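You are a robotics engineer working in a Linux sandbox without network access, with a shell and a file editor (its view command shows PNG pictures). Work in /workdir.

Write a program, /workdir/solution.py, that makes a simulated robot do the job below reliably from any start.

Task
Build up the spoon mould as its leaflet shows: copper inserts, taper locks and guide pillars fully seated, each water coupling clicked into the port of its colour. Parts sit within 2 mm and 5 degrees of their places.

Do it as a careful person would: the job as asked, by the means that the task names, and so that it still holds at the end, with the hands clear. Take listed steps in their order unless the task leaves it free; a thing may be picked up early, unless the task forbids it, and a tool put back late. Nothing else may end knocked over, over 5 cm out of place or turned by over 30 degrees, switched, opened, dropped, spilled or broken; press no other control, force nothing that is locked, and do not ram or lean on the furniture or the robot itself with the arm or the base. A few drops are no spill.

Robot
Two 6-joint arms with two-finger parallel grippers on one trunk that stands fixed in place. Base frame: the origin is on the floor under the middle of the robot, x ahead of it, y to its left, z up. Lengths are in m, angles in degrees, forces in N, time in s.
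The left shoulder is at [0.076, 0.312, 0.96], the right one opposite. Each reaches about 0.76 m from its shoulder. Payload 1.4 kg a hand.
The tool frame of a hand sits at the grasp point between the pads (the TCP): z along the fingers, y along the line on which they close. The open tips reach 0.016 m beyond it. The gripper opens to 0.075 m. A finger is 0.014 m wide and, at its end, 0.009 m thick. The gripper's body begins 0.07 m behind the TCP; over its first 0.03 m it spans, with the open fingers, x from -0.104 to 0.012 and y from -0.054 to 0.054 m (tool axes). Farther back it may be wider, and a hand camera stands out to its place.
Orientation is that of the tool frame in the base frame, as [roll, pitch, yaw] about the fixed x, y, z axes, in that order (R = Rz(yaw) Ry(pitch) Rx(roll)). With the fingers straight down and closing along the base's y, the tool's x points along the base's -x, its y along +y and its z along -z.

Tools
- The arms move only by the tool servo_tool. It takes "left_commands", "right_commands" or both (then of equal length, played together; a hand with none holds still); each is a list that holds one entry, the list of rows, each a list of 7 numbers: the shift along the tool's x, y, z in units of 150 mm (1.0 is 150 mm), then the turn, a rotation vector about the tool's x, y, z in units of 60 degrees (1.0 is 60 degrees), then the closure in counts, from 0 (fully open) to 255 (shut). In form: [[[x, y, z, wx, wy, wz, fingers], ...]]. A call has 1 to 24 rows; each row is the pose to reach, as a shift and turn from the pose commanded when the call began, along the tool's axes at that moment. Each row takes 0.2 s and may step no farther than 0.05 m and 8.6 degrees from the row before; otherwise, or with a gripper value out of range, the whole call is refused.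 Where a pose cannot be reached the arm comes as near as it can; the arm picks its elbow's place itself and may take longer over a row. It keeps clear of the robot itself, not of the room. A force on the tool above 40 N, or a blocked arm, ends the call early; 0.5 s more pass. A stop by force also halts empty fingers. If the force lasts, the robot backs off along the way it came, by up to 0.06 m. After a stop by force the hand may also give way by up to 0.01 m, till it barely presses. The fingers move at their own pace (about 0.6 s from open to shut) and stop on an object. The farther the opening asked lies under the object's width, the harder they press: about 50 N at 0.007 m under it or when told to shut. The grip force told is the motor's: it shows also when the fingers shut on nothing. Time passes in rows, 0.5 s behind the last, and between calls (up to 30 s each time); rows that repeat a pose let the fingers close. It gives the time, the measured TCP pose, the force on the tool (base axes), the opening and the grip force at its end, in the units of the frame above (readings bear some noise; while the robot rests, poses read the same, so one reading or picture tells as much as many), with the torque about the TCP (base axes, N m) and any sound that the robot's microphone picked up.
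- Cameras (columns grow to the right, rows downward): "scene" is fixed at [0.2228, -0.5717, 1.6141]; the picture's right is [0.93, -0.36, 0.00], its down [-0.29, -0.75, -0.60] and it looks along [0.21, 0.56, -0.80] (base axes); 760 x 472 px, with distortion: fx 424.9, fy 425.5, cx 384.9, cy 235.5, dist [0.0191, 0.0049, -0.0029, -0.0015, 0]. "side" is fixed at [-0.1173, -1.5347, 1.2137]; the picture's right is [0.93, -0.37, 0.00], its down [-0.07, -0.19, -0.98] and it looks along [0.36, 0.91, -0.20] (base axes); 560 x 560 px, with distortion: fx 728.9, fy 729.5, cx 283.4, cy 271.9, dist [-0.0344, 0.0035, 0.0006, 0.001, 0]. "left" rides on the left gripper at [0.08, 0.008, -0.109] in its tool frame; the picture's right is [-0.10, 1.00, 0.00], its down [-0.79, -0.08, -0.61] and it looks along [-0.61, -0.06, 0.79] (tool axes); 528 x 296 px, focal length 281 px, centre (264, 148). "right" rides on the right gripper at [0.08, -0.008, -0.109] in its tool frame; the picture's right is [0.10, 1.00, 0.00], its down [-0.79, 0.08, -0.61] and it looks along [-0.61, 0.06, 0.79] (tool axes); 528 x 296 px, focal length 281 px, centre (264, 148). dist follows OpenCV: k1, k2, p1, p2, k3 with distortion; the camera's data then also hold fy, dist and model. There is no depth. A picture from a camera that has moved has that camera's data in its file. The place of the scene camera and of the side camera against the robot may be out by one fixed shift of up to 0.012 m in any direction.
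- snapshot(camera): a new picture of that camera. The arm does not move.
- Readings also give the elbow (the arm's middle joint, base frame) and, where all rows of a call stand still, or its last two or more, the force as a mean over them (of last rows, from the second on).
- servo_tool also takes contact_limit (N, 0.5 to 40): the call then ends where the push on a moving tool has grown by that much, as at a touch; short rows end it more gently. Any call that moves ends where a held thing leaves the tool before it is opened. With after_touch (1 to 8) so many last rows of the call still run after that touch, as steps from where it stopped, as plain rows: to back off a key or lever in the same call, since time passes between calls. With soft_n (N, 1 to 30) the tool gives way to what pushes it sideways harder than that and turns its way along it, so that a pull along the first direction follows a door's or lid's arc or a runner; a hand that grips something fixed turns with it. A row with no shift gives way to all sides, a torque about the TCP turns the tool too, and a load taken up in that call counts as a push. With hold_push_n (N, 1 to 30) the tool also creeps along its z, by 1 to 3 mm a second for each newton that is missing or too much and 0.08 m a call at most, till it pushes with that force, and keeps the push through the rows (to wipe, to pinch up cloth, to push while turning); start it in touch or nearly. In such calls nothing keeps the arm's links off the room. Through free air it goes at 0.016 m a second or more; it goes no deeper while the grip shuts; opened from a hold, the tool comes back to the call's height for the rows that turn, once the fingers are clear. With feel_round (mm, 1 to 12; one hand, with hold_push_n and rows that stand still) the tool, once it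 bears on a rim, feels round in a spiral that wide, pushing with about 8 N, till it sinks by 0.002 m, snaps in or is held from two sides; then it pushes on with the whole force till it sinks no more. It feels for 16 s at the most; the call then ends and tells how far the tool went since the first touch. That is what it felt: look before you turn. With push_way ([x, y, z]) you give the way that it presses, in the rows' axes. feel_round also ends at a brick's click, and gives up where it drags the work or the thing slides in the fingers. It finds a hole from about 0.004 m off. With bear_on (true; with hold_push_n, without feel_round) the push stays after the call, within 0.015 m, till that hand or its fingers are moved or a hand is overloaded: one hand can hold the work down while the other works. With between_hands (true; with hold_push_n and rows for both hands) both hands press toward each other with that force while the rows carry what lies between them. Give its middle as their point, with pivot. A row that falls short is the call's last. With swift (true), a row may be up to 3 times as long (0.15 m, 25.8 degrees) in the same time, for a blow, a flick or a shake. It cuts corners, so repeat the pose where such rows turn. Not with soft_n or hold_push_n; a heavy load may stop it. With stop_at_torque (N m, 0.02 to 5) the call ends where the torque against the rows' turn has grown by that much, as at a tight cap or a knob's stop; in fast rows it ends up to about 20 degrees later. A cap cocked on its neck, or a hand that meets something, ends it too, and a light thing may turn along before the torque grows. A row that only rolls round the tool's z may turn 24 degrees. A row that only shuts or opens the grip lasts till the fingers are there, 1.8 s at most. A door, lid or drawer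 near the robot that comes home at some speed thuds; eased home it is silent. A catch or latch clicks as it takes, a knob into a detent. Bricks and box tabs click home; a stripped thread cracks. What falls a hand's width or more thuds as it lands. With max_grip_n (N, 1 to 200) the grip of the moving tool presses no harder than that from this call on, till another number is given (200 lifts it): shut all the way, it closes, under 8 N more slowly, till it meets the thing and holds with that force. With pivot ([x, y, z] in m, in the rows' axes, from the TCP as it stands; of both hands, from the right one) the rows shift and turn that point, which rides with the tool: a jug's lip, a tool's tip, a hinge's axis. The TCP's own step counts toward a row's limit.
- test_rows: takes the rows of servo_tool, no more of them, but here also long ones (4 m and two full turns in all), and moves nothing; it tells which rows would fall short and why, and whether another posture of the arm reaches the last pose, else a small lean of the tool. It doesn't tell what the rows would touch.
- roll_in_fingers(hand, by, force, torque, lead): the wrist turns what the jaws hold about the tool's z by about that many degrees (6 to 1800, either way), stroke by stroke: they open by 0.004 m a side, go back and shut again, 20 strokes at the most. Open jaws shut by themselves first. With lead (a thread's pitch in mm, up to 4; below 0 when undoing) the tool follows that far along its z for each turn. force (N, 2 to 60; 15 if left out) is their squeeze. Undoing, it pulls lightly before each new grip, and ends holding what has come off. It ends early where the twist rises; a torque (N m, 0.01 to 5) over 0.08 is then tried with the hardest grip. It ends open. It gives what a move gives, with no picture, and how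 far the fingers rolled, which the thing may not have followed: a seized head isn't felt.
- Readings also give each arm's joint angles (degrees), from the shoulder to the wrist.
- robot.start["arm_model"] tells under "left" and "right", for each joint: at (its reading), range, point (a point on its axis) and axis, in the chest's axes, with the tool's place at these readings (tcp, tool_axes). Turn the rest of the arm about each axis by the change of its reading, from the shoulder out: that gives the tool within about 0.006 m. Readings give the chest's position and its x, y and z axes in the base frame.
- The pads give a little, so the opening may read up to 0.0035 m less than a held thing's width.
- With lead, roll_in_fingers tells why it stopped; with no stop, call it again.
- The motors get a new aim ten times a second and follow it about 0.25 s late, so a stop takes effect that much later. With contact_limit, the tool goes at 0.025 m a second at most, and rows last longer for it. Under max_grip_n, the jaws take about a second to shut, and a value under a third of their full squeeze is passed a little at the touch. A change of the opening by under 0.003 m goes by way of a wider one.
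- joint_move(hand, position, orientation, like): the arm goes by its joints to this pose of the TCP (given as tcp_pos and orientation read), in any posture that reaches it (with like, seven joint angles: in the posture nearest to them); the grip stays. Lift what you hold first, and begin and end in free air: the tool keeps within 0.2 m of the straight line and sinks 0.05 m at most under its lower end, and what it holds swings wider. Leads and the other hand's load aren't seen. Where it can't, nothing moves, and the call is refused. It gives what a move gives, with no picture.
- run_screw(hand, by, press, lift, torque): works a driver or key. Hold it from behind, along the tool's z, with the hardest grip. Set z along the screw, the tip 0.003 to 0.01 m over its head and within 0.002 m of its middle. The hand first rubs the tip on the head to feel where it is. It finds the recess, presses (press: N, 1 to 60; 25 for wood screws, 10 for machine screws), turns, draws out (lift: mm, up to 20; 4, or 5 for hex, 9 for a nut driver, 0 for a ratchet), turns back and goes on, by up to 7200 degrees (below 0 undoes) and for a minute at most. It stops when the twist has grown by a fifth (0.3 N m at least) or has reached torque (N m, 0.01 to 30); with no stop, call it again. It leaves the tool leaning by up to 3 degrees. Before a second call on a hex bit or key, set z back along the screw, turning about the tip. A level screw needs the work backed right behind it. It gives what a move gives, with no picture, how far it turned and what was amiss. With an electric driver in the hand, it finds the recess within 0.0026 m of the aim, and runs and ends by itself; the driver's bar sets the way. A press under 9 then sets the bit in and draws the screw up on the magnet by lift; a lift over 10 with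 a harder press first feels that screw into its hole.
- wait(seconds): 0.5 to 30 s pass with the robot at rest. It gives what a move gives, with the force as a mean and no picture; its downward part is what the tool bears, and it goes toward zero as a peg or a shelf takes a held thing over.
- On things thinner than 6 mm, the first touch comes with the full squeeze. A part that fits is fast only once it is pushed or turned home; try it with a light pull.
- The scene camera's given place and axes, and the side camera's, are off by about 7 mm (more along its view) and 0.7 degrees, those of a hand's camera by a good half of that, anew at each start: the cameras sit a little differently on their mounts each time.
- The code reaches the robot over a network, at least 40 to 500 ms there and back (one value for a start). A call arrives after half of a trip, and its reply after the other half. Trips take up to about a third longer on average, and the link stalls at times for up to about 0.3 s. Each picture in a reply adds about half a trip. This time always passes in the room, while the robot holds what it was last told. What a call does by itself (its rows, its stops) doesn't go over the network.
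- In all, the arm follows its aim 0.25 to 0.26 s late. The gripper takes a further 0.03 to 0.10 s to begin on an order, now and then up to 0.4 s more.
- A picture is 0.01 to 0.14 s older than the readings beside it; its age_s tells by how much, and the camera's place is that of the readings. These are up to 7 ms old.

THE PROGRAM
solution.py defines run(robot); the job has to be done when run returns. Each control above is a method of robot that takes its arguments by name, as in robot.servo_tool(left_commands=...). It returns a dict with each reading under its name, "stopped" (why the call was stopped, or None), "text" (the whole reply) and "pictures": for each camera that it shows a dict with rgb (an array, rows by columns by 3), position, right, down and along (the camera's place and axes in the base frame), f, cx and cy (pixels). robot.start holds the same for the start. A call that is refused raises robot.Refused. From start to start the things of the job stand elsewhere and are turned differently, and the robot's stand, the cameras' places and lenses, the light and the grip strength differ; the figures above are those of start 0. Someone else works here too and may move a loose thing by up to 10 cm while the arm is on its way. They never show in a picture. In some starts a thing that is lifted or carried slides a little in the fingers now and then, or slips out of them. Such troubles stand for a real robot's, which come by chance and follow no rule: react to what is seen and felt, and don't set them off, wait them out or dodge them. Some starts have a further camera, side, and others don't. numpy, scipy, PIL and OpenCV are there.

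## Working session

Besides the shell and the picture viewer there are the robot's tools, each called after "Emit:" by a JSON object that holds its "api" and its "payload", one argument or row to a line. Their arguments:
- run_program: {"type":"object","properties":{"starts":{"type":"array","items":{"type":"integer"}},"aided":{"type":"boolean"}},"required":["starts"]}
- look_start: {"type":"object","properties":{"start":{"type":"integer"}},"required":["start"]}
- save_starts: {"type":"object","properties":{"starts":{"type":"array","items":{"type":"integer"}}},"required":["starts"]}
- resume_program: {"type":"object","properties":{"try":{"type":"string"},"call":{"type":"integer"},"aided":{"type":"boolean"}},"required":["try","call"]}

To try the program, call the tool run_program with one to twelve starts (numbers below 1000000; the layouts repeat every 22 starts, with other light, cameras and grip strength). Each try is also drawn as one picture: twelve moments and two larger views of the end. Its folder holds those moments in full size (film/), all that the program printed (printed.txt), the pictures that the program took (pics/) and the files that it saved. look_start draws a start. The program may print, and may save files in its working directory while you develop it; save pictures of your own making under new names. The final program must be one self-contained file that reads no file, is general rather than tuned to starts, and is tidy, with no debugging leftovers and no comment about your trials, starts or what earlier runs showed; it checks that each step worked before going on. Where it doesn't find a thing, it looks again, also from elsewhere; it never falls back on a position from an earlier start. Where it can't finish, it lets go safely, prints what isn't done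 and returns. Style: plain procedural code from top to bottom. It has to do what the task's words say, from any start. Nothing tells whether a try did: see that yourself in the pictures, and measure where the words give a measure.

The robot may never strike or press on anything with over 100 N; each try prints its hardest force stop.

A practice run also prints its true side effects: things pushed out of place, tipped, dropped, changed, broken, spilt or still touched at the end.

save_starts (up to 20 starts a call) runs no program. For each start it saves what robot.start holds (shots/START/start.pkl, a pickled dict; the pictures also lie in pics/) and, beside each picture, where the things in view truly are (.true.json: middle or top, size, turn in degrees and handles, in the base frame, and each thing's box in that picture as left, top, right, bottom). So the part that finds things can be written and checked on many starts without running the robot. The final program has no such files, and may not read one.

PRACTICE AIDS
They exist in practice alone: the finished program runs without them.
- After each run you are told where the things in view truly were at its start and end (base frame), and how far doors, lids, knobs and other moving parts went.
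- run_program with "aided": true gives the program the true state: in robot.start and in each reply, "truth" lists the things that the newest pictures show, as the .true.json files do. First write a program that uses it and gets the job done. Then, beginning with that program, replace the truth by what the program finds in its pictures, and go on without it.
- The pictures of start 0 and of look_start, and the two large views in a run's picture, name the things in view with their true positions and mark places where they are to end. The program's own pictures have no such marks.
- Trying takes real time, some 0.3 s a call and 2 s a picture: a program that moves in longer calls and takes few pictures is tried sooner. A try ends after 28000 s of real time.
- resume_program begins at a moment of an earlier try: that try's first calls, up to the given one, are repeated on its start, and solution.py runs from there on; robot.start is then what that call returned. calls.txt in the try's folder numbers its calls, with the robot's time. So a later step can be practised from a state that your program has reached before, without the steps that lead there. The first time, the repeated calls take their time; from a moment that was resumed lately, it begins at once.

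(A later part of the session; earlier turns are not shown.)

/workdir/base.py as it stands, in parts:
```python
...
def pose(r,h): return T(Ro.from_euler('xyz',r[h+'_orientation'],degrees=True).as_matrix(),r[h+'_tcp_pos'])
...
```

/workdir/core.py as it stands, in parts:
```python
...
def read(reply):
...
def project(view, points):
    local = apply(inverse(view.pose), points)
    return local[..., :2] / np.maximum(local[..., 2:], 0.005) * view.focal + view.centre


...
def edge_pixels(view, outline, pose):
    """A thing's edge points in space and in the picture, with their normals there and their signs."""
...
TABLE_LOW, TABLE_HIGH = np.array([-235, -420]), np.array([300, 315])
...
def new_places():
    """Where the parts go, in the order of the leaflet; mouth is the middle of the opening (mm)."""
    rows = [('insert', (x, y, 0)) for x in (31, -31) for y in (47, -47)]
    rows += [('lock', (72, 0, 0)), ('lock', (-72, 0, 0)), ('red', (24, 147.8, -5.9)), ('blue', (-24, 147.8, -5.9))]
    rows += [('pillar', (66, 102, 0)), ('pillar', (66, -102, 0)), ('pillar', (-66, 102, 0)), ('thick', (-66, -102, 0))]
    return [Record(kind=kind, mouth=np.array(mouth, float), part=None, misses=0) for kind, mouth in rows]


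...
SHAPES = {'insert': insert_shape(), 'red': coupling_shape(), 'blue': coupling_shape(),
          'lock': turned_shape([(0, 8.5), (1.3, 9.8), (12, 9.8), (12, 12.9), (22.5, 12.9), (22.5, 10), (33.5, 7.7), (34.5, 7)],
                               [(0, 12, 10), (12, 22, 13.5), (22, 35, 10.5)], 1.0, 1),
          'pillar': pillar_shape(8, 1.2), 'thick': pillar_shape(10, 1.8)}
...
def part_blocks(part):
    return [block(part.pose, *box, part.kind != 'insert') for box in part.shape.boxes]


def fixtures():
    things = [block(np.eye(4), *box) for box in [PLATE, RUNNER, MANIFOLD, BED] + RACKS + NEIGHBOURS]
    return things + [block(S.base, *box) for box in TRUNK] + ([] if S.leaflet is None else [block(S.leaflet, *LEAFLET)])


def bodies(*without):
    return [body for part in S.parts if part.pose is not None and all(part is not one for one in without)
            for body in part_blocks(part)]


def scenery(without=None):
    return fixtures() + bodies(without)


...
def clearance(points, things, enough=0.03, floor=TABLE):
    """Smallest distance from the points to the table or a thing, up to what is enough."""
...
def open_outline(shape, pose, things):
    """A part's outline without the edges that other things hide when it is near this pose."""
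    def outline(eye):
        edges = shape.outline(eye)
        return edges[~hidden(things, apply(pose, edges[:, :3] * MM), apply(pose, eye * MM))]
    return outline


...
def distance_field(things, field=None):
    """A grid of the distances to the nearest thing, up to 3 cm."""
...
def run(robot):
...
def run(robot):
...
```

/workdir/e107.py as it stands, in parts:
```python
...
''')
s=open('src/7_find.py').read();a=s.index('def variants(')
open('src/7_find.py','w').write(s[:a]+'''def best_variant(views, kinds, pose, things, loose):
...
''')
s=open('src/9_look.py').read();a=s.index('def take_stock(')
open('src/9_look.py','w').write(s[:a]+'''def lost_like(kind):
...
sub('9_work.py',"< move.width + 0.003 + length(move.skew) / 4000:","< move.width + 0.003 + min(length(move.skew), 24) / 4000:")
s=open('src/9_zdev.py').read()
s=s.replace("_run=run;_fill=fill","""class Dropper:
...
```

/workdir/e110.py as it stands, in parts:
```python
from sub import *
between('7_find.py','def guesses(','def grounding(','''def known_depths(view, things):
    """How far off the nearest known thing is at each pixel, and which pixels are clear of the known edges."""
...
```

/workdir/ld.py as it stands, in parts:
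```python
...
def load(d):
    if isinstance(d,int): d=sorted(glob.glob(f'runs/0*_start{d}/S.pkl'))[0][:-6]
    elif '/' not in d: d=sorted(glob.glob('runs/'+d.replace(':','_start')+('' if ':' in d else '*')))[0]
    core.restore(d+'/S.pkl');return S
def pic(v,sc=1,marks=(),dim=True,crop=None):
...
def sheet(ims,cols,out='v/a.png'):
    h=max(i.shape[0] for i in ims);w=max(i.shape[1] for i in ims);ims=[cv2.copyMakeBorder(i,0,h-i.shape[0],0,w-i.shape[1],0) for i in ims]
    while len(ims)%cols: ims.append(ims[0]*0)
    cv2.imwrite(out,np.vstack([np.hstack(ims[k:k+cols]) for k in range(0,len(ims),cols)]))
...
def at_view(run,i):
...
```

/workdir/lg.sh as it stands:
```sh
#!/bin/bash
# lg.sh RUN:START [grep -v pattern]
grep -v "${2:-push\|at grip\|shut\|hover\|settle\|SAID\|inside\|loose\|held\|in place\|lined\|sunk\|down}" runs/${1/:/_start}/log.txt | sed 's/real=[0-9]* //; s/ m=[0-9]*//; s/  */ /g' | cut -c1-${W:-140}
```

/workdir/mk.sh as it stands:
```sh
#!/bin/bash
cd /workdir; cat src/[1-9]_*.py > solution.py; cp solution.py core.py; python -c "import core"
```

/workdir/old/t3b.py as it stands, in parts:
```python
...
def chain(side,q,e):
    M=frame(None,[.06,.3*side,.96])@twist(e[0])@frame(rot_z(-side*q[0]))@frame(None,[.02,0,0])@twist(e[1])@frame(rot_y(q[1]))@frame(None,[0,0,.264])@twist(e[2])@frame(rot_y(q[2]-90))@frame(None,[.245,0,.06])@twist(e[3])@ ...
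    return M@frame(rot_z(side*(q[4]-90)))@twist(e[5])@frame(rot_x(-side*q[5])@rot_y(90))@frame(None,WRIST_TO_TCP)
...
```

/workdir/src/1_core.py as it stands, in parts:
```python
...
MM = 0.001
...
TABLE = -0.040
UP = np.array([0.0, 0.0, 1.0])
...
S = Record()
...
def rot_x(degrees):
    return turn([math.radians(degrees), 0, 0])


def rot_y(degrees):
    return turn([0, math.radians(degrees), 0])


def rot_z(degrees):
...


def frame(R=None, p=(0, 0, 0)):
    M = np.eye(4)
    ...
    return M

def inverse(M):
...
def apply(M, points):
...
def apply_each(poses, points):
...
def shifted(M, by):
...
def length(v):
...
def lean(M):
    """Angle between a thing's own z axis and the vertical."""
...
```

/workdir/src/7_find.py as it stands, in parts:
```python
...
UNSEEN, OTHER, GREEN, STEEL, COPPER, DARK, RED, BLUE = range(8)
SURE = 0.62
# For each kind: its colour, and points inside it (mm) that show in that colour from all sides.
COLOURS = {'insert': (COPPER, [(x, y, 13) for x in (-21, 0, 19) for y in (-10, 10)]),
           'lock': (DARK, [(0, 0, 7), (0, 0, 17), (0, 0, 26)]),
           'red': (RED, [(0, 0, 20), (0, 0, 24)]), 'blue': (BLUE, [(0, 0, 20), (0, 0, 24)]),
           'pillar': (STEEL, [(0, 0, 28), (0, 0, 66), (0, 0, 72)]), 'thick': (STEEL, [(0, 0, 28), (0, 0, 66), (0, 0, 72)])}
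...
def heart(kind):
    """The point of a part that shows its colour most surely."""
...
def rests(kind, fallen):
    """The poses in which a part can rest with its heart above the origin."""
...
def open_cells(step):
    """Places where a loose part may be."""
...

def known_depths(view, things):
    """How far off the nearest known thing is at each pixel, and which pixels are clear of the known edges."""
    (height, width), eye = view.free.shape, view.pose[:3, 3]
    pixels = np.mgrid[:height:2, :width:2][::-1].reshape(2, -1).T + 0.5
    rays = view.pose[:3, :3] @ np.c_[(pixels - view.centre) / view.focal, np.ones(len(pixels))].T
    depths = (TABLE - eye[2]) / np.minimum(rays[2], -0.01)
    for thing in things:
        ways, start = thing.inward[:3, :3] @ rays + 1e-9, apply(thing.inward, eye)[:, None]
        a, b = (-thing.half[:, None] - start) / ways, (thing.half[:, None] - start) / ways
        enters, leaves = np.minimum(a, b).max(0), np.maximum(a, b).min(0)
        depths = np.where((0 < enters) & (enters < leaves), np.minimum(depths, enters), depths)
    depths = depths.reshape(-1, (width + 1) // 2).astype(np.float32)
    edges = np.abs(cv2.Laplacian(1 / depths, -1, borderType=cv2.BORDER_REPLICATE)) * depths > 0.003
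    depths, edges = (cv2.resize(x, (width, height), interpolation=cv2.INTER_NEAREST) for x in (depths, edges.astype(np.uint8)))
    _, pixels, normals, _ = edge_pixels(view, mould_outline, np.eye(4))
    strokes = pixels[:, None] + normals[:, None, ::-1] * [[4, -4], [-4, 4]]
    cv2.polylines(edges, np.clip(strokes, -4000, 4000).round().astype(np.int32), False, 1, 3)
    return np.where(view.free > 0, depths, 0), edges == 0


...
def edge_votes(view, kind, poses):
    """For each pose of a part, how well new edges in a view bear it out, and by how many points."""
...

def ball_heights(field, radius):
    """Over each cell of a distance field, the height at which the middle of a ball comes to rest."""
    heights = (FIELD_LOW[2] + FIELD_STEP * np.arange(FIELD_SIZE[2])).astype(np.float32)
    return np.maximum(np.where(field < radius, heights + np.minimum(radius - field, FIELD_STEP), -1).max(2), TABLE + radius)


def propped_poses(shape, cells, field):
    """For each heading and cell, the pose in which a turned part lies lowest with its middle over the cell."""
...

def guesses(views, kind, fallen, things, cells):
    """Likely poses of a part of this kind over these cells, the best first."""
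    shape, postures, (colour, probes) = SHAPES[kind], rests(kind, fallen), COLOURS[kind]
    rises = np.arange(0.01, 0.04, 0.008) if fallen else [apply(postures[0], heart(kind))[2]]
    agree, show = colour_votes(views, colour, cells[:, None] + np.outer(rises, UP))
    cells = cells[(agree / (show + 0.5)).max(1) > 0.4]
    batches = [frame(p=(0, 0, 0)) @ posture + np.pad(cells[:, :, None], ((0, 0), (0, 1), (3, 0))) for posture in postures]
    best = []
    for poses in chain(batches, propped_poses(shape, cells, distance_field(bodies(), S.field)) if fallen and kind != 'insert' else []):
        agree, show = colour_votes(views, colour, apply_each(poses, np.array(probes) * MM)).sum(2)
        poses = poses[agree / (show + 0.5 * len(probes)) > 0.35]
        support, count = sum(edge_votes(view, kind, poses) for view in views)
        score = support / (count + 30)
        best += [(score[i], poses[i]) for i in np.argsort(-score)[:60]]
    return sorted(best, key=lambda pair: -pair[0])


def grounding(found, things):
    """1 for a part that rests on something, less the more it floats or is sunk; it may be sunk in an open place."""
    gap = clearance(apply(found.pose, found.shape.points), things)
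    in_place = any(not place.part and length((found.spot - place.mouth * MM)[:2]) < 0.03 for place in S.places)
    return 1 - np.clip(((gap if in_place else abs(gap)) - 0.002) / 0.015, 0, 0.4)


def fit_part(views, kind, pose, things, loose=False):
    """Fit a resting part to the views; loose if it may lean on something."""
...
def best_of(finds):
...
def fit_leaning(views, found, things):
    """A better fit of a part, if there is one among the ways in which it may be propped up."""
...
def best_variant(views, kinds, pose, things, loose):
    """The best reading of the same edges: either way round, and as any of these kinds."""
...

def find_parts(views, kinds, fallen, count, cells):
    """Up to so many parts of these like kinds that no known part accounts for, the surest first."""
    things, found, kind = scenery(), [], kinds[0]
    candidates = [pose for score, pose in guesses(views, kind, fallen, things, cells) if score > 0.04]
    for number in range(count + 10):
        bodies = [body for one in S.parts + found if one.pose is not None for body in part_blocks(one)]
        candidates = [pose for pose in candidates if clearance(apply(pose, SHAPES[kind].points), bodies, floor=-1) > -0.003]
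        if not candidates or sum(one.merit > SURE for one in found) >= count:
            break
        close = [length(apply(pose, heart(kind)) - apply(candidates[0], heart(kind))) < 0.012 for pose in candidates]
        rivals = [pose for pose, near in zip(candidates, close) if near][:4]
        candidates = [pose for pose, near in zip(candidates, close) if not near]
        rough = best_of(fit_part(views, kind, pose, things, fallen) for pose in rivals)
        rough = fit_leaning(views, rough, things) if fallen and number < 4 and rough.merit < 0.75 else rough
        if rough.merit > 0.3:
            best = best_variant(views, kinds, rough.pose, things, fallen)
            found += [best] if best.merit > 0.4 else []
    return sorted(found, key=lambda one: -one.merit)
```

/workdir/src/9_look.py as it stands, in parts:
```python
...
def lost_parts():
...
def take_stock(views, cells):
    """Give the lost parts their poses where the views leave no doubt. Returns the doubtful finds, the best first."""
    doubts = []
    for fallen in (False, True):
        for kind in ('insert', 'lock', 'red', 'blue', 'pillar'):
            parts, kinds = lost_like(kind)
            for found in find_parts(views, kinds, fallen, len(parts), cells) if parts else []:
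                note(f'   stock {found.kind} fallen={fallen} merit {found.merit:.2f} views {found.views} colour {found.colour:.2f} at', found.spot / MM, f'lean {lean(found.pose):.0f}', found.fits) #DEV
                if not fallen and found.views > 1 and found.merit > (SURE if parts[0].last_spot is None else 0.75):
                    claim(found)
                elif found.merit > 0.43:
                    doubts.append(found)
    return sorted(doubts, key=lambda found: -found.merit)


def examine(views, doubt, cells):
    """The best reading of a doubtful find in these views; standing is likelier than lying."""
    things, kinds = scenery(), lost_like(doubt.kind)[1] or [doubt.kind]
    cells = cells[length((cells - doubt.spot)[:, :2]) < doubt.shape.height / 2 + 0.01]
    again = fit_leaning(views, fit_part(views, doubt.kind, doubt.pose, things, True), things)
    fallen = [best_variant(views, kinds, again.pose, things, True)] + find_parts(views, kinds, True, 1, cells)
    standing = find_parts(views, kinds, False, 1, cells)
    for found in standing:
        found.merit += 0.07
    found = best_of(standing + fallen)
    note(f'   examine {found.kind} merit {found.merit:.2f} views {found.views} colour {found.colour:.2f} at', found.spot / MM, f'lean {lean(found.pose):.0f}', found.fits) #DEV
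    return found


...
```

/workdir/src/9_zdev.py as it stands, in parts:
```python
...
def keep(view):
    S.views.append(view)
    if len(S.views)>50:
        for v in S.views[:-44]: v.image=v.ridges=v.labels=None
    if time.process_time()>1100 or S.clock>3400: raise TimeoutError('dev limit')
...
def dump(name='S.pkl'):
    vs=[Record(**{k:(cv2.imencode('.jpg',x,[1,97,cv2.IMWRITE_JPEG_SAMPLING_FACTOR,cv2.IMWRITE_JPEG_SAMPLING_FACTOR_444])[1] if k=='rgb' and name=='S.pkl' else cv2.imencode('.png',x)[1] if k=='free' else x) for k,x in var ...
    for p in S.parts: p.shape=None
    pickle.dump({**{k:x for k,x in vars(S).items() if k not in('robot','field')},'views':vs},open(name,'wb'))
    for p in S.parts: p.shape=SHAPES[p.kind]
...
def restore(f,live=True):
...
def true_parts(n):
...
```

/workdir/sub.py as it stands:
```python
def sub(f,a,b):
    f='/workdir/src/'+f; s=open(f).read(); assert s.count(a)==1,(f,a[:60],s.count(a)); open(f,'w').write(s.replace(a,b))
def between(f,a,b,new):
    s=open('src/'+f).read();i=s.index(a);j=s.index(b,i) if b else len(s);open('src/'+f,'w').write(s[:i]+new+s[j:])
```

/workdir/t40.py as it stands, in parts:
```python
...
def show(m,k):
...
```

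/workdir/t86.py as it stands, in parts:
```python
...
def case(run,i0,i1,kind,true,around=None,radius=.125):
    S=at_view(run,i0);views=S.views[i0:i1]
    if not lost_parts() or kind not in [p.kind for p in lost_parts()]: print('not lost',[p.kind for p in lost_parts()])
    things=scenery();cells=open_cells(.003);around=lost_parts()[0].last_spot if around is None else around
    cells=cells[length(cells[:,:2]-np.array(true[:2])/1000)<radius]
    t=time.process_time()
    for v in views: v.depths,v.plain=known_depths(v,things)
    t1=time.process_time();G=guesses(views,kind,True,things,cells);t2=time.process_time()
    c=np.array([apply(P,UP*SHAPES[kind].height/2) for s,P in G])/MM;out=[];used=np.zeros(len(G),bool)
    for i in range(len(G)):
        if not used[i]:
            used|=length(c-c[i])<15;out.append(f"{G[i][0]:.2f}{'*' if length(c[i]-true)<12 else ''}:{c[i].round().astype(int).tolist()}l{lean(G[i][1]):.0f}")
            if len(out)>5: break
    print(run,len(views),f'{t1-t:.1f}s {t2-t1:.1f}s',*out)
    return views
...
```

View /workdir/v/a.png

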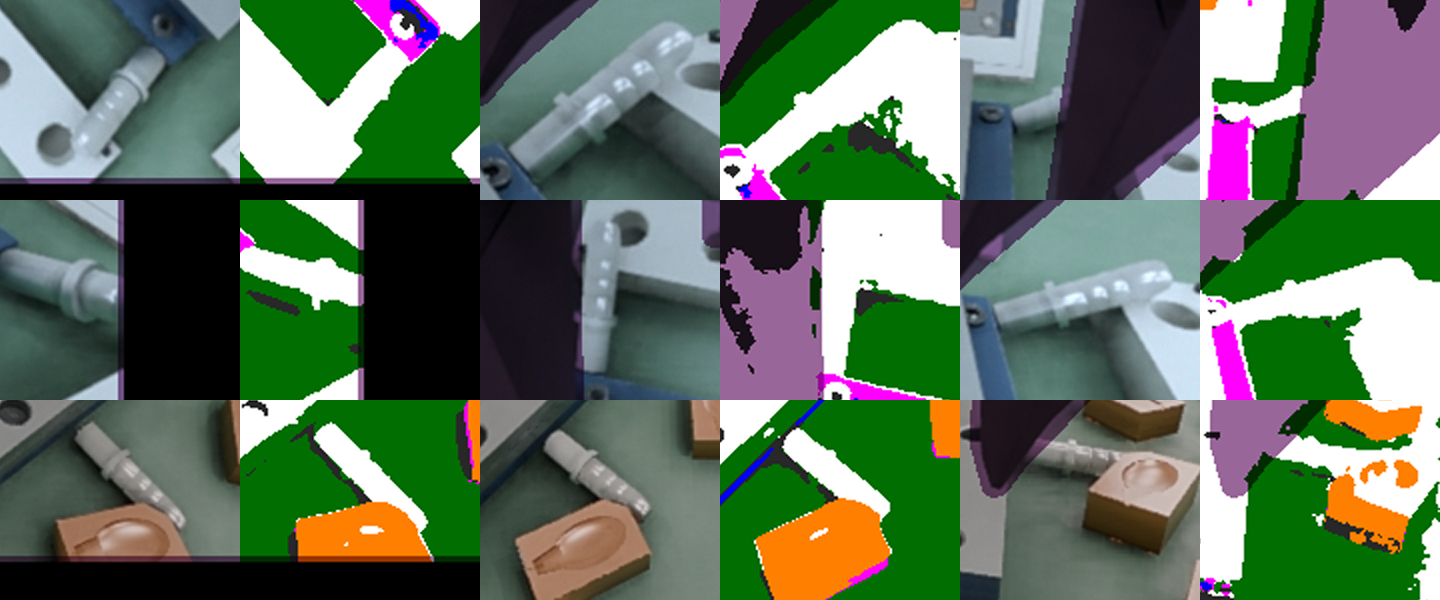

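```bash
cd /workdir; cat > e111.py <<'E'
from sub import *
between('7_find.py','def known_depths(','def ball_heights(','''def expect(view, things):
    """Mark in a view how far off the known things are, where the bare table should show, and where no known edge runs."""
    (height, width), eye = view.free.shape, view.pose[:3, 3]
    pixels = np.mgrid[:height:2, :width:2][::-1].reshape(2, -1).T + 0.5
    rays = view.pose[:3, :3] @ np.c_[(pixels - view.centre) / view.focal, np.ones(len(pixels))].T
    depths = table = (TABLE - eye[2]) / np.minimum(rays[2], -0.01)
    for thing in things:
        ways, start = thing.inward[:3, :3] @ rays + 1e-9, apply(thing.inward, eye)[:, None]
        a, b = (-thing.half[:, None] - start) / ways, (thing.half[:, None] - start) / ways
        enters, leaves = np.minimum(a, b).max(0), np.maximum(a, b).min(0)
        depths = np.where((0 < enters) & (enters < leaves), np.minimum(depths, enters), depths)
    spots = (eye + (rays * table).T)[:, :2] / MM
    bare = (depths == table) & (spots > TABLE_LOW).all(1) & (spots < TABLE_HIGH).all(1)
    depths, bare = (x.reshape(-1, (width + 1) // 2).astype(np.float32) for x in (depths, bare))
    edges = np.abs(cv2.Laplacian(1 / depths, -1, borderType=cv2.BORDER_REPLICATE)) * depths > 0.003
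    maps = (depths, cv2.erode(bare, np.ones((5, 5))), edges.astype(np.uint8))
    depths, bare, edges = (cv2.resize(x, (width, height), interpolation=cv2.INTER_NEAREST) for x in maps)
    _, pixels, normals, _ = edge_pixels(view, mould_outline, np.eye(4))
    strokes = pixels[:, None] + normals[:, None, ::-1] * [[4, -4], [-4, 4]]
    cv2.polylines(edges, np.clip(strokes, -4000, 4000).round().astype(np.int32), False, 1, 3)
    view.depths, view.bare, view.plain = depths * view.free, bare > 0, edges == 0


def glance(view, points):
    """Rows and columns of points in a marked view, and which of them show."""
    local = apply(inverse(view.pose), points)
    pixels = local[..., :2] / np.maximum(local[..., 2:], 0.005) * view.focal + view.centre
    columns, rows = np.moveaxis(np.clip(pixels + 0.5, 0, np.subtract(view.free.shape[::-1], 1)).astype(int), -1, 0)
    return (rows, columns), (0.04 < local[..., 2]) & (local[..., 2] < view.depths[rows, columns] + 0.002)


def colour_votes(views, colour, points):
    """For each point, in how many views it has this colour and in how many it shows."""
    votes = np.zeros((2, *points.shape[:-1]))
    for view in views:
        where, shows = glance(view, points)
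        votes += shows & (view.labels[where] == colour), shows
    return votes


def sketch_votes(view, kind, poses):
    """For each pose of a part, how well the new edges and colours in a view bear it out, and by how many points."""
    shape, colour, poses = SHAPES[kind], COLOURS[kind][0], poses.copy()
    if kind != 'insert':
        poses[:, :3, 1] = np.cross(poses[:, :3, 2], view.pose[:3, 3] - poses[:, :3, 3])
        poses[:, :3, 1] /= length(poses[:, :3, 1])[:, None]
    points, ahead = (apply_each(poses, (shape.sketch[:, :3] + step * shape.sketch[:, 3:6]) * MM) for step in (0, 1))
    (where, shows), (x, y) = glance(view, points), np.moveaxis(project(view, ahead) - project(view, points), -1, 0)
    ridges = view.ridges[where]
    support = (ridges[..., 0] * (y * y - x * x) - 2 * ridges[..., 1] * x * y) / (x * x + y * y + 1e-9) * view.plain[where]
    where, _ = glance(view, apply_each(poses, shape.sketch[:, :3] * MM * [0.5, 0.5, 0.9] + UP * 0.05 * shape.height))
    labels = view.labels[where]
    support += 0.3 * ((labels == colour) & (view.bare[where] | (colour != STEEL))) - 0.2 * (labels == GREEN)
    return np.array([(support * shows).sum(1), shows.sum(1)])


''')
sub('7_find.py','edge_votes(view, kind, poses) for','sketch_votes(view, kind, poses) for')
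sub('7_find.py','''    batches = [frame(p=(0, 0, 0)) @ posture + np.pad(cells[:, :, None], ((0, 0), (0, 1), (3, 0))) for posture in postures]
''','''    batches = (shifted(np.tile(posture, (len(cells), 1, 1)), cells) for posture in postures)
''')
E
python e111.py; ./mk.sh; sed -i 's/v.depths,v.plain=known_depths(v,things)/expect(v,things)/' t86.py; cat >> t86.py <<'E'
    for i1 in (71,73): case('036:197',69,i1,'pillar',[145,-178,-30])
    for i1 in (48,50): case('037:226',46,i1,'red',[72.4,183.3,-29.8])
    for i1 in (30,32): case('038:240',28,i1,'insert',[-22.6,48.3,9.8])
    for i1 in (35,37): case('038:241',33,i1,'insert',[-15.9,-49.2,11.5])
E
python t86.py
```

```text
038:232 2 0.1s 9.5s 0.37*:[80, -186, -12]l58 0.34:[83, -179, -29]l94 0.29:[86, -194, -29]l94 0.29:[83, -154, -29]l94 0.27:[77, -171, -11]l78 0.24:[99, -184, -29]l94
038:232 4 0.3s 12.6s 0.38*:[80, -186, -12]l58 0.34:[83, -179, -29]l94 0.30:[76, -166, -16]l94 0.29:[94, -190, -29]l94 0.28:[83, -154, -29]l94 0.26:[143, -126, -18]l86
038:232 8 0.5s 18.9s 0.45*:[80, -186, -12]l58 0.45:[83, -188, -29]l94 0.38:[83, -154, -29]l94 0.36:[93, -175, -29]l94 0.35:[76, -166, -16]l94 0.31:[80, -201, -5]l106
038:232 12 0.8s 24.6s 0.48*:[80, -186, -12]l58 0.45:[94, -187, -29]l94 0.37:[91, -170, -29]l94 0.37:[76, -166, -16]l94 0.36:[80, -201, -5]l106 0.34:[82, -155, -29]l94
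036:197 2 0.1s 2.9s 0.43*:[146, -178, -29]l94 0.30:[146, -195, -29]l94 0.28:[143, -210, -29]l94 0.26:[146, -163, -29]l94 0.21:[157, -152, -29]l94 0.18:[157, -137, -29]l94
036:197 4 0.3s 5.5s 0.45*:[146, -180, -29]l94 0.33:[149, -165, -28]l86 0.32:[144, -196, -29]l94 0.27:[141, -211, -29]l94 0.25:[157, -152, -29]l94 0.21:[160, -137, -29]l94
037:226 2 0.1s 1.8s 0.36*:[70, 186, -25]l118 0.13:[25, 142, 9]l62 0.11:[10, 144, 9]l62 0.10:[14, 160, 9]l62 0.08:[65, 174, -17]l58 0.08*:[82, 178, -30]l90
037:226 4 0.2s 1.1s 0.40*:[74, 186, -30]l90 0.20:[62, 180, -23]l78 0.16:[29, 159, 4]l90 0.14:[25, 142, 9]l62 0.13:[11, 149, 9]l118
not lost []Traceback (most recent call last):
  File "/workdir/t86.py", line 22, in <module>
    for i1 in (30,32): case('038:240',28,i1,'insert',[-22.6,48.3,9.8])
                       ~~~~^^^^^^^^^^^^^^^^^^^^^^^^^^^^^^^^^^^^^^^^^^^
  File "/workdir/t86.py", line 5, in case
    things=scenery();cells=open_cells(.003);around=lost_parts()[0].last_spot if around is None else around
                                                   ~~~~~~~~~~~~^^^
IndexError: list index out of range
```

```bash
cd /workdir; cat > e112.py <<'E'
from sub import *
between('7_find.py','def guesses(','def grounding(','''def guesses(views, kind, fallen, cells):
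    """Likely poses of a part of this kind over these cells, the best first."""
    shape, postures, (colour, probes) = SHAPES[kind], rests(kind, fallen), COLOURS[kind]
    rises = np.arange(0.01, 0.04, 0.008) if fallen else [apply(postures[0], heart(kind))[2]]
    agree, show = colour_votes(views, colour, cells[:, None] + np.outer(rises, UP))
    cells = cells[(agree / (show + 0.5)).max(1) > 0.4]
    resting = (shifted(np.tile(posture, (len(cells), 1, 1)), cells) for posture in postures)
    propped = propped_poses(shape, cells, distance_field(bodies(), S.field)) if fallen and kind != 'insert' else []
    best = []
    for poses in chain(resting, propped) if len(cells) else []:
        agree, show = colour_votes(views, colour, apply_each(poses, np.array(probes) * MM)).sum(2)
        poses = poses[agree / (show + 0.5 * len(probes)) > 0.35]
        support, count = sum(sketch_votes(view, kind, poses) for view in views)
        score = support / (count + 30)
        order = np.argsort(-score)
        _, firsts = np.unique(np.floor(poses[order, :2, 3] / 0.02), return_index=True, axis=0)
        best += [(score[i], poses[i].copy()) for i in order[firsts] if score[i] > 0.06]
    return np.array([pose for _, pose in sorted(best, key=lambda pair: -pair[0])]).reshape(-1, 4, 4)


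''')
s=open('src/7_find.py').read()
s=s[:s.index('def find_parts(')]+'''def find_parts(views, kinds, fallen, count, cells):
    """Up to so many parts of these like kinds that no known part accounts for, the surest first."""
    things, taken, found, kind = scenery(), bodies(), [], kinds[0]
    poses, shape, tries = guesses(views, kind, fallen, cells), SHAPES[kind], 0
    while len(poses) and tries < count + 6 and sum(one.merit > SURE for one in found) < count:
        middles = poses[:, :3, 3] + poses[:, :3, 2] * shape.height / 2
        close = length(middles - middles[0]) < 0.012
        rivals = [pose for pose in poses[close][:4] if clearance(apply(pose, shape.points), taken, floor=-1) > -0.003]
        poses, tries = poses[~close], tries + bool(rivals)
        if not rivals:
            continue
        rough = best_of(fit_part(views, kind, pose, things, fallen) for pose in rivals)
        rough = fit_leaning(views, rough, things) if fallen and tries < 4 and rough.merit < 0.75 else rough
        best = best_variant(views, kinds, rough.pose, things, fallen) if rough.merit > 0.3 else rough
        if best.merit > 0.4:
            found, taken = found + [best], taken + part_blocks(best)
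    return sorted(found, key=lambda one: -one.merit)
'''
open('src/7_find.py','w').write(s)
sub('9_look.py','''    doubts = []
    for fallen in (False, True):
        for kind in ('insert', 'lock', 'red', 'blue', 'pillar'):
''','''    doubts = []
    for fallen in (False, True):
        expect(views if lost_parts() else [])
        for kind in ('insert', 'lock', 'red', 'blue', 'pillar'):
''')
sub('9_look.py','''    again = fit_leaning(views,''','''    expect(views)
    again = fit_leaning(views,''')
sub('7_find.py','def expect(view, things):','def mark_known(view, things):')
sub('7_find.py','def glance(','''def expect(views):
    things = scenery()
    for view in views:
        mark_known(view, things)


def glance(''')
sub('9_zdev.py',"v.image=v.ridges=v.labels=None","v.image=v.ridges=v.labels=v.depths=v.bare=v.plain=None")
sub('9_zdev.py',"if k not in('image','ridges','labels')","if k not in('image','ridges','labels','depths','bare','plain')")
E
python e112.py; ./mk.sh; cat > t33b.py <<'E'
from ld import *
import io,contextlib
for n in eval(sys.argv[1]):
    core.restore(f'v/surv{n}.pkl');views=S.views[:17];S.log=[];S.places=new_places();S.field=distance_field(fixtures())
    S.parts=[Record(kind=p.kind,shape=SHAPES[p.kind],pose=None,in_hand=None,width=0.,fallen=False,seated=False,takes=0,last_spot=None,searches=0,doubts=0,confirmed=False) for p in S.places]
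    t=time.process_time()
    cells=open_cells(.003);o=io.StringIO()
    with contextlib.redirect_stdout(o): doubt=take_stock(views,cells[cells[:,2]==TABLE])
    T=true_parts(n);out=[]
    for l in o.getvalue().split('\n'):
        if l.startswith('   stock'):
            w=l.split();spot=np.array(l.split('[')[1].split(']')[0].split(),float)/1000
            e=min([length((p.pose[:2,3]-spot[:2])) for p in T if p.kind==w[1]])
            out.append(f"{w[1][:2]}{'F'*(w[2]!='fallen=False')}{w[4][1:]}/{w[6]}"+(f' ERR{e*1000:.0f}' if e>.003 else ''))
    print(n,' '.join(out),'lost',[p.kind for p in lost_parts()],f'{time.process_time()-t:.0f}s',flush=True)
E
ls v/surv*.pkl | wc -l; (python t33b.py "range(0,11)" > v/o1.txt 2>&1 &  python t33b.py "range(11,22)" > v/o2.txt 2>&1; wait); cat v/o1.txt v/o2.txt
```

```text
22
Still running in the background as job /tmp/bash_jobs.1000/6006de86e57d (pid 6050).
```

```bash
cd /workdir; cat v/o1.txt v/o2.txt; ps aux | grep t33b | head -3
```

```text
0 in.89/5 in.84/4 in.82/6 in.80/8 lo.89/7 lo.66/2 re.74/8 bl.76/8 pi.80/5 pi.66/4 pi.64/4 thF.46/8 ERR127 lost ['thick'] 113s
1 in.91/6 in.88/5 in.86/6 in.78/2 lo.87/7 lo.82/3 re.56/3 ERR4 bl.83/4 pi.80/7 pi.80/8 pi.78/8 th.78/5 lost ['red'] 27s
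2 in.88/5 in.86/5 in.83/2 in.81/8 lo.83/5 lo.79/6 re.68/5 bl.80/5 pi.79/8 pi.78/8 pi.68/2 th.67/6 lost [] 16s
3 in.84/3 in.83/7 in.82/6 in.82/4 lo.76/4 lo.72/4 re.58/7 bl.84/8 pi.80/8 th.72/8 pi.70/5 reF.47/7 ERR12 lost ['red', 'pillar'] 102s
4 in.89/4 in.89/6 in.89/6 in.85/5 lo.87/8 lo.74/4 bl.59/2 pi.84/8 pi.84/8 th.82/4 pi.78/3 blF.51/2 blF.44/7 ERR116 lost ['red', 'blue'] 43s
5 in.85/6 in.84/4 in.83/5 in.81/5 lo.91/4 lo.89/5 re.76/7 bl.85/2 pi.81/7 pi.78/5 th.76/6 pi.73/4 lost [] 14s
6 in.89/5 in.86/2 in.85/3 in.84/5 lo.89/8 lo.78/4 re.77/8 bl.81/8 pi.83/6 th.80/6 pi.70/7 pi.69/8 lost [] 15s
7 in.91/3 in.87/7 in.87/5 in.82/5 lo.90/7 lo.85/3 re.81/8 pi.83/8 th.79/7 pi.71/3 blF.77/5 piF.83/5 lost ['blue', 'pillar'] 83s
8 in.92/6 in.89/7 in.88/2 in.84/4 lo.86/6 lo.84/4 re.78/3 bl.85/3 pi.82/8 pi.80/7 th.79/7 pi.64/2 lost [] 14s
11 in.92/5 ERR50 in.92/6 ERR50 in.89/5 ERR50 in.82/1 ERR50 lo.92/8 ERR49 lo.91/3 ERR50 re.81/3 ERR49 th.86/8 ERR50 pi.85/5 ERR50 pi.77/8 ERR51 pi.73/6 ERR51 inF.81/1 ERR48 blF.78/4 ERR50 lost ['insert', 'blue'] 61s
12 in.90/6 in.89/4 in.88/2 in.87/6 lo.84/4 lo.71/3 re.80/7 bl.85/7 pi.78/8 pi.74/7 pi.60/2 pi.43/8 ERR16 pi.40/1 ERR57 lost ['pillar', 'thick'] 82s
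13 in.89/4 in.87/5 in.84/2 in.75/3 lo.91/6 lo.87/8 re.74/2 pi.79/5 pi.77/6 pi.69/3 pi.69/3 pi.44/2 ERR5 blF.79/6 thF.42/8 ERR328 lost ['blue', 'thick'] 106s
14 in.91/8 in.90/6 in.90/5 in.89/3 lo.93/8 lo.85/8 re.74/7 bl.87/6 pi.78/7 th.74/6 pi.74/7 pi.64/2 lost [] 15s
15 in.90/6 in.89/7 in.86/5 in.81/4 lo.88/8 lo.80/6 re.80/8 bl.84/8 pi.86/8 pi.81/8 th.77/4 pi.76/8 lost [] 18s
16 in.82/1 in.80/2 in.80/4 in.72/4 lo.91/5 lo.74/6 bl.59/6 th.83/8 pi.72/5 pi.67/3 pi.53/2 pi.42/1 ERR36 inF.80/1 blF.51/4 ERR10 lost ['insert', 'red', 'blue', 'pillar'] 150s
17 in.91/4 in.90/3 in.89/5 in.87/5 lo.89/3 lo.88/7 re.78/8 bl.72/5 th.88/8 pi.82/8 pi.76/7 pi.70/7 lost [] 16s
agent     6196  0.0  0.0   4320  2636 ?        S    21:40   0:00 grep t33b
```

```bash
cd /workdir; pkill -f t33b; cat > t88.py <<'E'
from ld import *
for n,kind in eval(sys.argv[1]):
    core.restore(f'v/surv{n}.pkl');views=S.views[:17];S.log=[];S.places=new_places();S.field=distance_field(fixtures())
    T=true_parts(n);S.parts=[p for p in T if p.kind.replace('thick','pillar')!=kind and not p.tilt]
    cells=open_cells(.003);cells=cells[cells[:,2]==TABLE];expect(views);things=scenery()
    G=guesses(views,kind,False,cells);out=[];used=np.zeros(len(G),bool);c=G[:,:2,3]
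    sup,cnt=sum(sketch_votes(v,kind,G) for v in views)
    M=[p for p in T if p.kind.replace('thick','pillar')==kind]
    for i in range(len(G)):
        if not used[i]:
            used|=length(c-c[i])<.012;e=min(length(p.pose[:2,3]-c[i]) for p in M)/MM
            out.append(f"{sup[i]/(cnt[i]+30):.2f}/{cnt[i]:.0f}"+(f'*{e:.0f}' if e<6 else f'~{e:.0f}' if e<30 else str((c[i]/MM).round().astype(int).tolist())))
            if len(out)>15: break
    print(n,kind,*out)
    for p in M:
        s,k=sum(sketch_votes(v,kind,p.pose[None]) for v in views);a,b=colour_votes(views,COLOURS[kind][0],apply_each(p.pose[None],np.array(COLOURS[kind][1])*MM)).sum(2)
        f=fit_part(views,p.kind,p.pose,things)
        print('   true',p.kind,p.pose[:2,3]/MM,f'{s[0]/(k[0]+30):.2f}/{k[0]:.0f}',a,b,f'merit {f.merit:.2f} {f.views}',(f.pose-p.pose)[:2,3]/MM)
E
python t88.py "[(0,'pillar'),(3,'pillar'),(4,'red'),(13,'pillar'),(16,'red'),(1,'red')]"
```

```text
0 pillar 0.21/159*4 0.18/117*3 0.12/166[125, -291] 0.11/160~11 0.08/174[125, -279] 0.07/36[-232, 306] 0.07/209[134, -144] 0.06/39[-232, 282]
   true pillar [-196. -151.] 0.17/161 [13.] [14.] merit 0.65 4 [ 1.42 -0.13]
   true pillar [-159. -210.] 0.19/113 [8.] [11.] merit 0.63 4 [0.3  0.29]
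   true pillar [-125. -148.] 0.10/156 [11.] [15.] merit 0.80 5 [-0.07  0.92]
   true thick [  58. -303.] 0.00/157 [12.] [16.] merit 0.75 5 [-0.71  1.08]
3 pillar 0.31/254*2 0.16/294*3 0.16/140*2 0.14/285~16
   true pillar [-144. -146.] 0.16/139 [12.] [14.] merit 0.70 5 [0.15 0.51]
   true pillar [   9. -317.] 0.04/149 [8.] [14.] merit 0.69 4 [-0.26  1.34]
   true thick [  98. -173.] 0.14/287 [26.] [30.] merit 0.71 8 [-0.31 -0.06]
   true pillar [115.  36.] 0.32/261 [31.] [33.] merit 0.79 8 [-0.24  0.28]
4 red 0.07/111~6
   true red [104. 107.] 0.21/93 [0.] [0.] merit 0.00 0 [0. 0.]
13 pillar 0.24/132*3 0.22/175*1 0.18/193*1 0.18/125~9 0.14/137~15 0.09/94*1 0.09/49[-148, 276] 0.07/111[32, -336]
   true pillar [-201. -213.] 0.27/130 [11.] [11.] merit 0.69 3 [0.76 0.01]
   true thick [ -74. -325.] 0.09/90 [4.] [7.] merit 0.69 2 [0.29 0.51]
   true pillar [  20. -286.] 0.20/175 [15.] [18.] merit 0.77 6 [-0.4   1.16]
   true pillar [ 123. -111.] 0.18/194 [18.] [18.] merit 0.79 5 [0.04 0.62]
16 red
   true red [104.  86.] 0.14/93 [0.] [2.] merit 0.00 2 [-2.12  1.22]
1 red 0.35/60*2
   true red [-142.  250.] 0.42/60 [3.] [6.] merit 0.36 3 [-0.12 -0.94]
```

```bash
cd /workdir; cat > e113.py <<'E'
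from sub import *
sub('7_find.py','''    labels = view.labels[where]
    support += 0.3 * ((labels == colour) & (view.bare[where] | (colour != STEEL))) - 0.2 * (labels == GREEN)
    return np.array([(support * shows).sum(1), shows.sum(1)])
''','''    support += K[0] * ((view.labels[where] == colour) & (view.bare[where] | (colour != STEEL))) - K[1] * (view.labels[where] == GREEN)
    return np.array([(support * shows).sum(1), shows.sum(1)]) * np.minimum(1, K[2] / length(poses[:, :3, 3] - view.pose[:3, 3])) ** 2
''')
sub('7_find.py','SURE = 0.62\n','SURE = 0.62\nK = [0.3, 0, 0.25, 30]\n')
sub('7_find.py','score = support / (count + 30)','score = support / (count + K[3])')
sub('7_find.py','if score[i] > 0.06]','if score[i] > 0.03]')
E
python e113.py; ./mk.sh; cat > t89.py <<'E'
from ld import *
KS=[[.3,0,9,30],[.3,0,.25,15],[.6,0,.25,15],[.6,.1,.25,15],[1,0,.25,15]]
for n in eval(sys.argv[1]):
    core.restore(f'v/surv{n}.pkl');views=S.views[:17];S.log=[];S.places=new_places();S.field=distance_field(fixtures())
    B=S.base
    if n==11: S.base=inverse(frame(None,[.525,0,.78]))
    T=[p for p in true_parts(n) if not p.tilt];S.base=B;S.parts=[];expect(views)
    cells=open_cells(.003);cells=cells[cells[:,2]==TABLE];row=[]
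    for k in KS:
      core.K[:]=k;kind='pillar'
      G=guesses(views,kind,False,cells);used=np.zeros(len(G),bool);c=G[:,:2,3]
      M=[p for p in T if p.kind.replace('thick','pillar')==kind];false=0;got=[];out=''
      for i in range(len(G)):
        if not used[i]:
            used|=length(c-c[i])<.012;e=[length(p.pose[:2,3]-c[i])/MM for p in M];j=int(np.argmin(e))
            if j in got and e[j]<18: continue
            if e[j]<7: got.append(j);out+='*'
            else: out+='.'
            if len(got)==len(M) or len(out)>14: break
      row.append((out+'!'*(len(M)-len(got))).ljust(18))
    print(n,*row,flush=True)
E
(python t89.py "range(0,11)" > v/o1.txt 2>&1 &  python t89.py "range(11,22)" > v/o2.txt 2>&1; wait); cat v/o1.txt v/o2.txt
```

```text
0 ***...*            ***.*              ***.*              ***.*              ***..*            
1 **..*.*            ***...*            ****               ****               ****              
2 ***..*             **..**             **.**              **.**              *.***             
3 ***.*              ****               ***............!   ***............!   ***............!  
4 ****               ****               ****               ****               ****              
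5 ****               ****               ****               ****               ****              
6 ****               ****               ***............!   **.*...........!   *.**...........!  
7 **...*             **...*             ***                **..*              **.*              
8 ****               ****               ****               ****               ****              
9 **.**              **.**              ***.*              *.***              ***.*             
10 ****               ****               ****               ****               ****              
11 ****               ****               ****               ****               ****              
12 *.*.*..........!   **.*.*             **..**             **..**             **..**            
13 **.**              **.**              **.**              **.**              ***.*             
14 ****               ***....*           ****               ****               **.**             
15 ****               ****               ****               ****               *.***             
16 ***............!   ***.*              ****               ****               ****              
17 ****               ****               ****               ****               ****              
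18 ***.*              **.*..*            ***...*            ***...*            *.**.*            
19 ****               ****               ****               ****               ****              
20 ****               ***.*              ***.*              ****               ***.*             
21 ****               ****               ****               ****               ****              
```

```bash
cd /workdir; cat > e114.py <<'E'
from sub import *
sub('7_find.py','''K[0] * ((view.labels[where] == colour) & (view.bare[where] | (colour != STEEL))) - K[1] * (view.labels[where] == GREEN)''','''0.3 * ((view.labels[where] == colour) & (view.bare[where] | (colour != STEEL)))''')
sub('7_find.py','K[2]','0.25')
sub('7_find.py','K[3]','15')
sub('7_find.py','K = [0.3, 0, 0.25, 30]\n','')
sub('7_find.py','tries < count + 6','tries < count + 8')
sub('7_find.py','''        support, count = sum(sketch_votes(view, kind, poses) for view in views)
''','''        support, count = votes = np.zeros((2, len(poses)))
        for view in views:
            near = glance(view, apply_each(poses, np.array(probes) * MM))[1].any(1) & (length(poses[:, :3, 3] - view.pose[:3, 3]) < 0.5)
            votes[:, near] += sketch_votes(view, kind, poses[near])
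''')
E
python e114.py; ./mk.sh; cat > t90.py <<'E'
from ld import *
import cProfile,pstats
core.restore(f'v/surv7.pkl');views=S.views[:17];S.log=[];S.places=new_places();S.field=distance_field(fixtures())
S.parts=[p for p in true_parts(7) if not p.tilt];cells=open_cells(.003);cells=cells[cells[:,2]==TABLE];expect(views)
cProfile.run("f=find_parts(views,['pillar'],True,1,cells)",'v/prof');print([(x.merit,x.spot) for x in f])
pstats.Stats('v/prof').sort_stats('cumtime').print_stats(16)
E
python t90.py | cut -c1-130 | grep -v "^$"
```

```text
[(0.8280566930770874, array([-0.14, -0.04, -0.03]))]
Mon Dec 21 21:44:04 2026    v/prof
         875189 function calls (873073 primitive calls) in 19.913 seconds
   Ordered by: cumulative time
   List reduced from 223 to 16 due to restriction <16>
   ncalls  tottime  percall  cumtime  percall filename:lineno(function)
        1    0.000    0.000   19.913   19.913 {built-in method builtins.exec}
        1    0.000    0.000   19.913   19.913 <string>:1(<module>)
        1    0.001    0.001   19.913   19.913 /workdir/core.py:1303(find_parts)
        1    0.232    0.232   18.908   18.908 /workdir/core.py:1233(guesses)
     1080    1.866    0.002    9.409    0.009 /workdir/core.py:1197(sketch_votes)
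     4335    3.637    0.001    7.065    0.002 /workdir/core.py:1180(glance)
       49    2.787    0.057    4.789    0.098 /workdir/core.py:1218(propped_poses)
    10049    3.038    0.000    3.041    0.000 /workdir/core.py:60(apply)
       73    0.240    0.003    2.561    0.035 /workdir/core.py:1188(colour_votes)
     2710    1.317    0.000    2.206    0.001 /workdir/core.py:425(project)
     4398    1.712    0.000    1.718    0.000 /workdir/core.py:64(apply_each)
     1360    0.035    0.000    1.309    0.001 /workdir/core.py:430(sample)
        6    0.000    0.000    1.000    0.167 /workdir/core.py:1263(fit_part)
     3240    0.032    0.000    0.843    0.000 /workdir/core.py:1203(<genexpr>)
        6    0.019    0.003    0.832    0.139 /workdir/core.py:528(fit)
```

```bash
cd /workdir; ./lg.sh 038:240 | sed -n '/v=27/,/v=36/p' | head -20; ./lg.sh 038:241 | sed -n '/v=32/,/v=43/p' | head -24; cat > t91.py <<'E'
from ld import *
ims=[]
for run,i0,i1,c in (('038:240',29,34,[-22.6,48.3,9.8]),('038:241',34,39,[-15.9,-49.2,11.5])):
    S=load(run);i0=next(i for i in range(i0-2,i1) if hasattr(S.views[i],'state') and any(s[0] is None for s in pickle.loads(S.views[i].state)))
    i1=next(i for i in range(i0,i0+20) if all(s[0] is not None for s in pickle.loads(S.views[i].state)))
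    S=at_view(run,i0);views=S.views[i0:i1];print(run,i0,i1);things=scenery();expect(views);cells=open_cells(.003);cells=cells[length(cells[:,:2]-np.array(c[:2])/1000)<.1]
    f=find_parts(views,['insert'],True,1,cells)[0];print(f.merit,f.spot/MM,lean(f.pose),f.fits)
    centre=frame(p=UP*.012)
    for R in (np.eye(3),rot_z(180),rot_x(180),rot_y(180)):
        g=fit_part(views,'insert',f.pose@centre@frame(R)@inverse(centre),things,True);print(f'  lean {lean(g.pose):.0f} merit {g.merit:.2f} share {g.share:.2f} count {g.count} colour {g.colour:.2f} ground {grounding(g,things):.2f}')
    for v in views[-3:]: ims.append(pic(v,2,[(edge_pixels(v,open_outline(f.shape,f.pose,things),f.pose)[1],(0,255,0))],crop=(project(v,f.spot[None])[0],330,260)))
sheet(ims,3)
E
python t91.py
```

```text
MOVE insert [-154. -53.5] -> [-31. 47.] left 0.0 (0, (180, 20.0, 24.3, 0), [0, 0], 0.0, 0.0) [t=298 cpu=72 v=27]
 stock insert fallen=False merit 0.50 views 2 colour 0.80 at [11.7 47.6 23. ] lean 0 [0.5, 0.41]
 stock insert fallen=False merit 0.43 views 1 colour 0.58 at [ 12.5 -26.7 22.9] lean 0 [0.43, 0.37]
 stock insert fallen=True merit 0.78 views 2 colour 0.47 at [-21.9 47.9 9.1] lean 25 [0.78, 0.7, 0.62, 0.56]
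 examine insert merit 0.74 views 4 colour 0.67 at [-22.6 48.3 9.8] lean 156 [0.74, 0.7, 0.62, 0.61]
 claim insert merit 0.74 at [-22.6 48.3 9.8] lean 156 [0.74, 0.7, 0.62, 0.61]
MOVE insert [-147.1 166.3] -> [-163. -175.] left 10.0 (1, (180, -10.0, 13, 0), [0, 0], 0.0, 10.0) [t=383 cpu=135 v=35]
 stock insert fallen=False merit 0.77 views 1 colour 0.62 at [-144.7 172.3 -27.9] lean 0 [0.77, 0.4]
 stock insert fallen=True merit 0.77 views 1 colour 0.62 at [-144.8 172.3 -27.6] lean 1 [0.77, 0.59, 0.52, 0.42]
 examine insert merit 0.97 views 3 colour 0.85 at [-144.2 172.4 -28.5] lean 0 [0.9, 0.59]
 claim insert merit 0.97 at [-144.2 172.4 -28.5] lean 0 [0.9, 0.59]
MOVE insert [-144.1 172.4] -> [-163. 175.] left 11.0 (1, (90, -5.0, 13, 0), [0, 0], 0.0, 10.0) [t=462 cpu=178 v=40]
MOVE insert [-162. 174.] -> [-31. 47.] left 7.0 (0, (-90, 15.0, 24.3, 0), [0, 0], 0.0, 6.0) [t=522 cpu=199 v=43]
MOVE insert [-192.1 -109.3] -> [-31. 47.] left 7.0 (0, (-90, 15.0, 24.3, 0), [0, 0], 0.0, 6.0) [t=942 cpu=261 v=67]
MOVE insert [-189.5 -210.6] -> [-31. -47.] left 1.1 (0, (0, 15.0, 24.3, 0), [0, 0], 0.0, 0.1) [t=1030 cpu=275 v=72]
MOVE lock [-167.1 261.3] -> [72. 0.] left 1.0 (0, (0, 30.0, 18.5, 0), [0, 0], 0.0, 1.0) [t=1090 cpu=278 v=77]
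MOVE lock [-54.7 268.5] -> [-72. 0.] left 0.6 (0, (0, 20.0, 18.5, 0), [0, 0], 0.0, 0.6) [t=1147 cpu=282 v=81]
MOVE red [-49.1 185.2] -> [ 24. 147.8] left 1.7 (0, (0, 0.0, 23.5, 0), [0, 0], 0.0, 1.7) [t=1198 cpu=285 v=86]
MOVE blue [-209.7 117.4] -> [-24. 147.8] left 1.7 (0, (0, 0.0, 23.5, 0), [0, 0], 0.0, 1.7) [t=1257 cpu=288 v=90]
MOVE pillar [ -59.7 -192.8] -> [ 66. 102.] left 0.1 (0, (0, 25.0, 45, 0), [0, 0], 0.0, 0.1) [t=1323 cpu=295 v=94]
MOVE insert [-197.3 40.7] -> [-31. -47.] right 0.6 (0, (180, 40.0, 24.3, 0), [0, 0], 0.0, 0.6) [t=307 cpu=76 v=32]
 stock insert fallen=False merit 0.49 views 1 colour 0.70 at [-41.6 41.8 23.1] lean 0 [0.49, 0.43]
 stock insert fallen=False merit 0.44 views 2 colour 0.79 at [18.9 43.4 23. ] lean 0 [0.44, 0.4]
 stock insert fallen=False merit 0.42 views 2 colour 0.73 at [ 20.6 -46.8 22.7] lean 0 [0.42, 0.41]
 stock insert fallen=True merit 0.63 views 1 colour 0.70 at [-39.2 43.2 22.3] lean 169 [0.63, 0.6, 0.59, 0.49]
 examine insert merit 0.43 views 4 colour 0.86 at [-37.2 44. 18.8] lean 165 [0.43, 0.41, 0.38, 0.35]
 examine insert merit 0.47 views 6 colour 0.61 at [30.9 47.3 21.8] lean 0 [0.4, 0.36]
 stock insert fallen=False merit 0.41 views 3 colour 0.82 at [ 20.6 -46.7 22.5] lean 0 [0.41, 0.37]
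 stock insert fallen=True merit 0.86 views 3 colour 0.60 at [-15.6 -49.5 11.1] lean 154 [0.86, 0.72, 0.5, 0.48]
 stock insert fallen=True merit 0.55 views 3 colour 0.87 at [ 21.2 -50. 22.4] lean 177 [0.55, 0.5, 0.45, 0.45]
 stock insert fallen=True merit 0.42 views 8 colour 0.80 at [-31.5 46.5 23.6] lean 176 [0.42, 0.41, 0.37, 0.34]
 examine insert merit 0.83 views 5 colour 0.73 at [-15.9 -49.2 11.5] lean 154 [0.83, 0.66, 0.48, 0.44]
 claim insert merit 0.83 at [-15.9 -49.2 11.5] lean 154 [0.83, 0.66, 0.48, 0.44]
MOVE lock [-128.3 41.1] -> [72. 0.] right 2.1 (0, (0, 50.0, 18.5, 0), [0, 0], 0.0, 2.1) [t=506 cpu=348 v=43]
038:240 31 35
0.7396981716156006 [-22.63  48.27   9.8 ] 156.51007033530786 [0.74, 0.69, 0.63, 0.62]
  lean 156 merit 0.73 share 0.78 count 294 colour 0.67 ground 1.00
  lean 157 merit 0.68 share 0.76 count 294 colour 0.48 ground 1.00
  lean 24 merit 0.61 share 0.63 count 430 colour 0.56 ground 1.00
  lean 24 merit 0.62 share 0.87 count 429 colour 0.37 ground 1.00
038:241 33 43
0.4648246467113495 [-11.94 -48.06   8.78] 83.10050917604265 [0.46, 0.4, 0.36, 0.35]
  lean 84 merit 0.46 share 0.49 count 335 colour 0.73 ground 1.00
  lean 80 merit 0.42 share 0.45 count 311 colour 0.73 ground 1.00
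  lean 98 merit 0.38 share 0.40 count 373 colour 0.72 ground 1.00
  lean 101 merit 0.38 share 0.40 count 397 colour 0.73 ground 1.00
```

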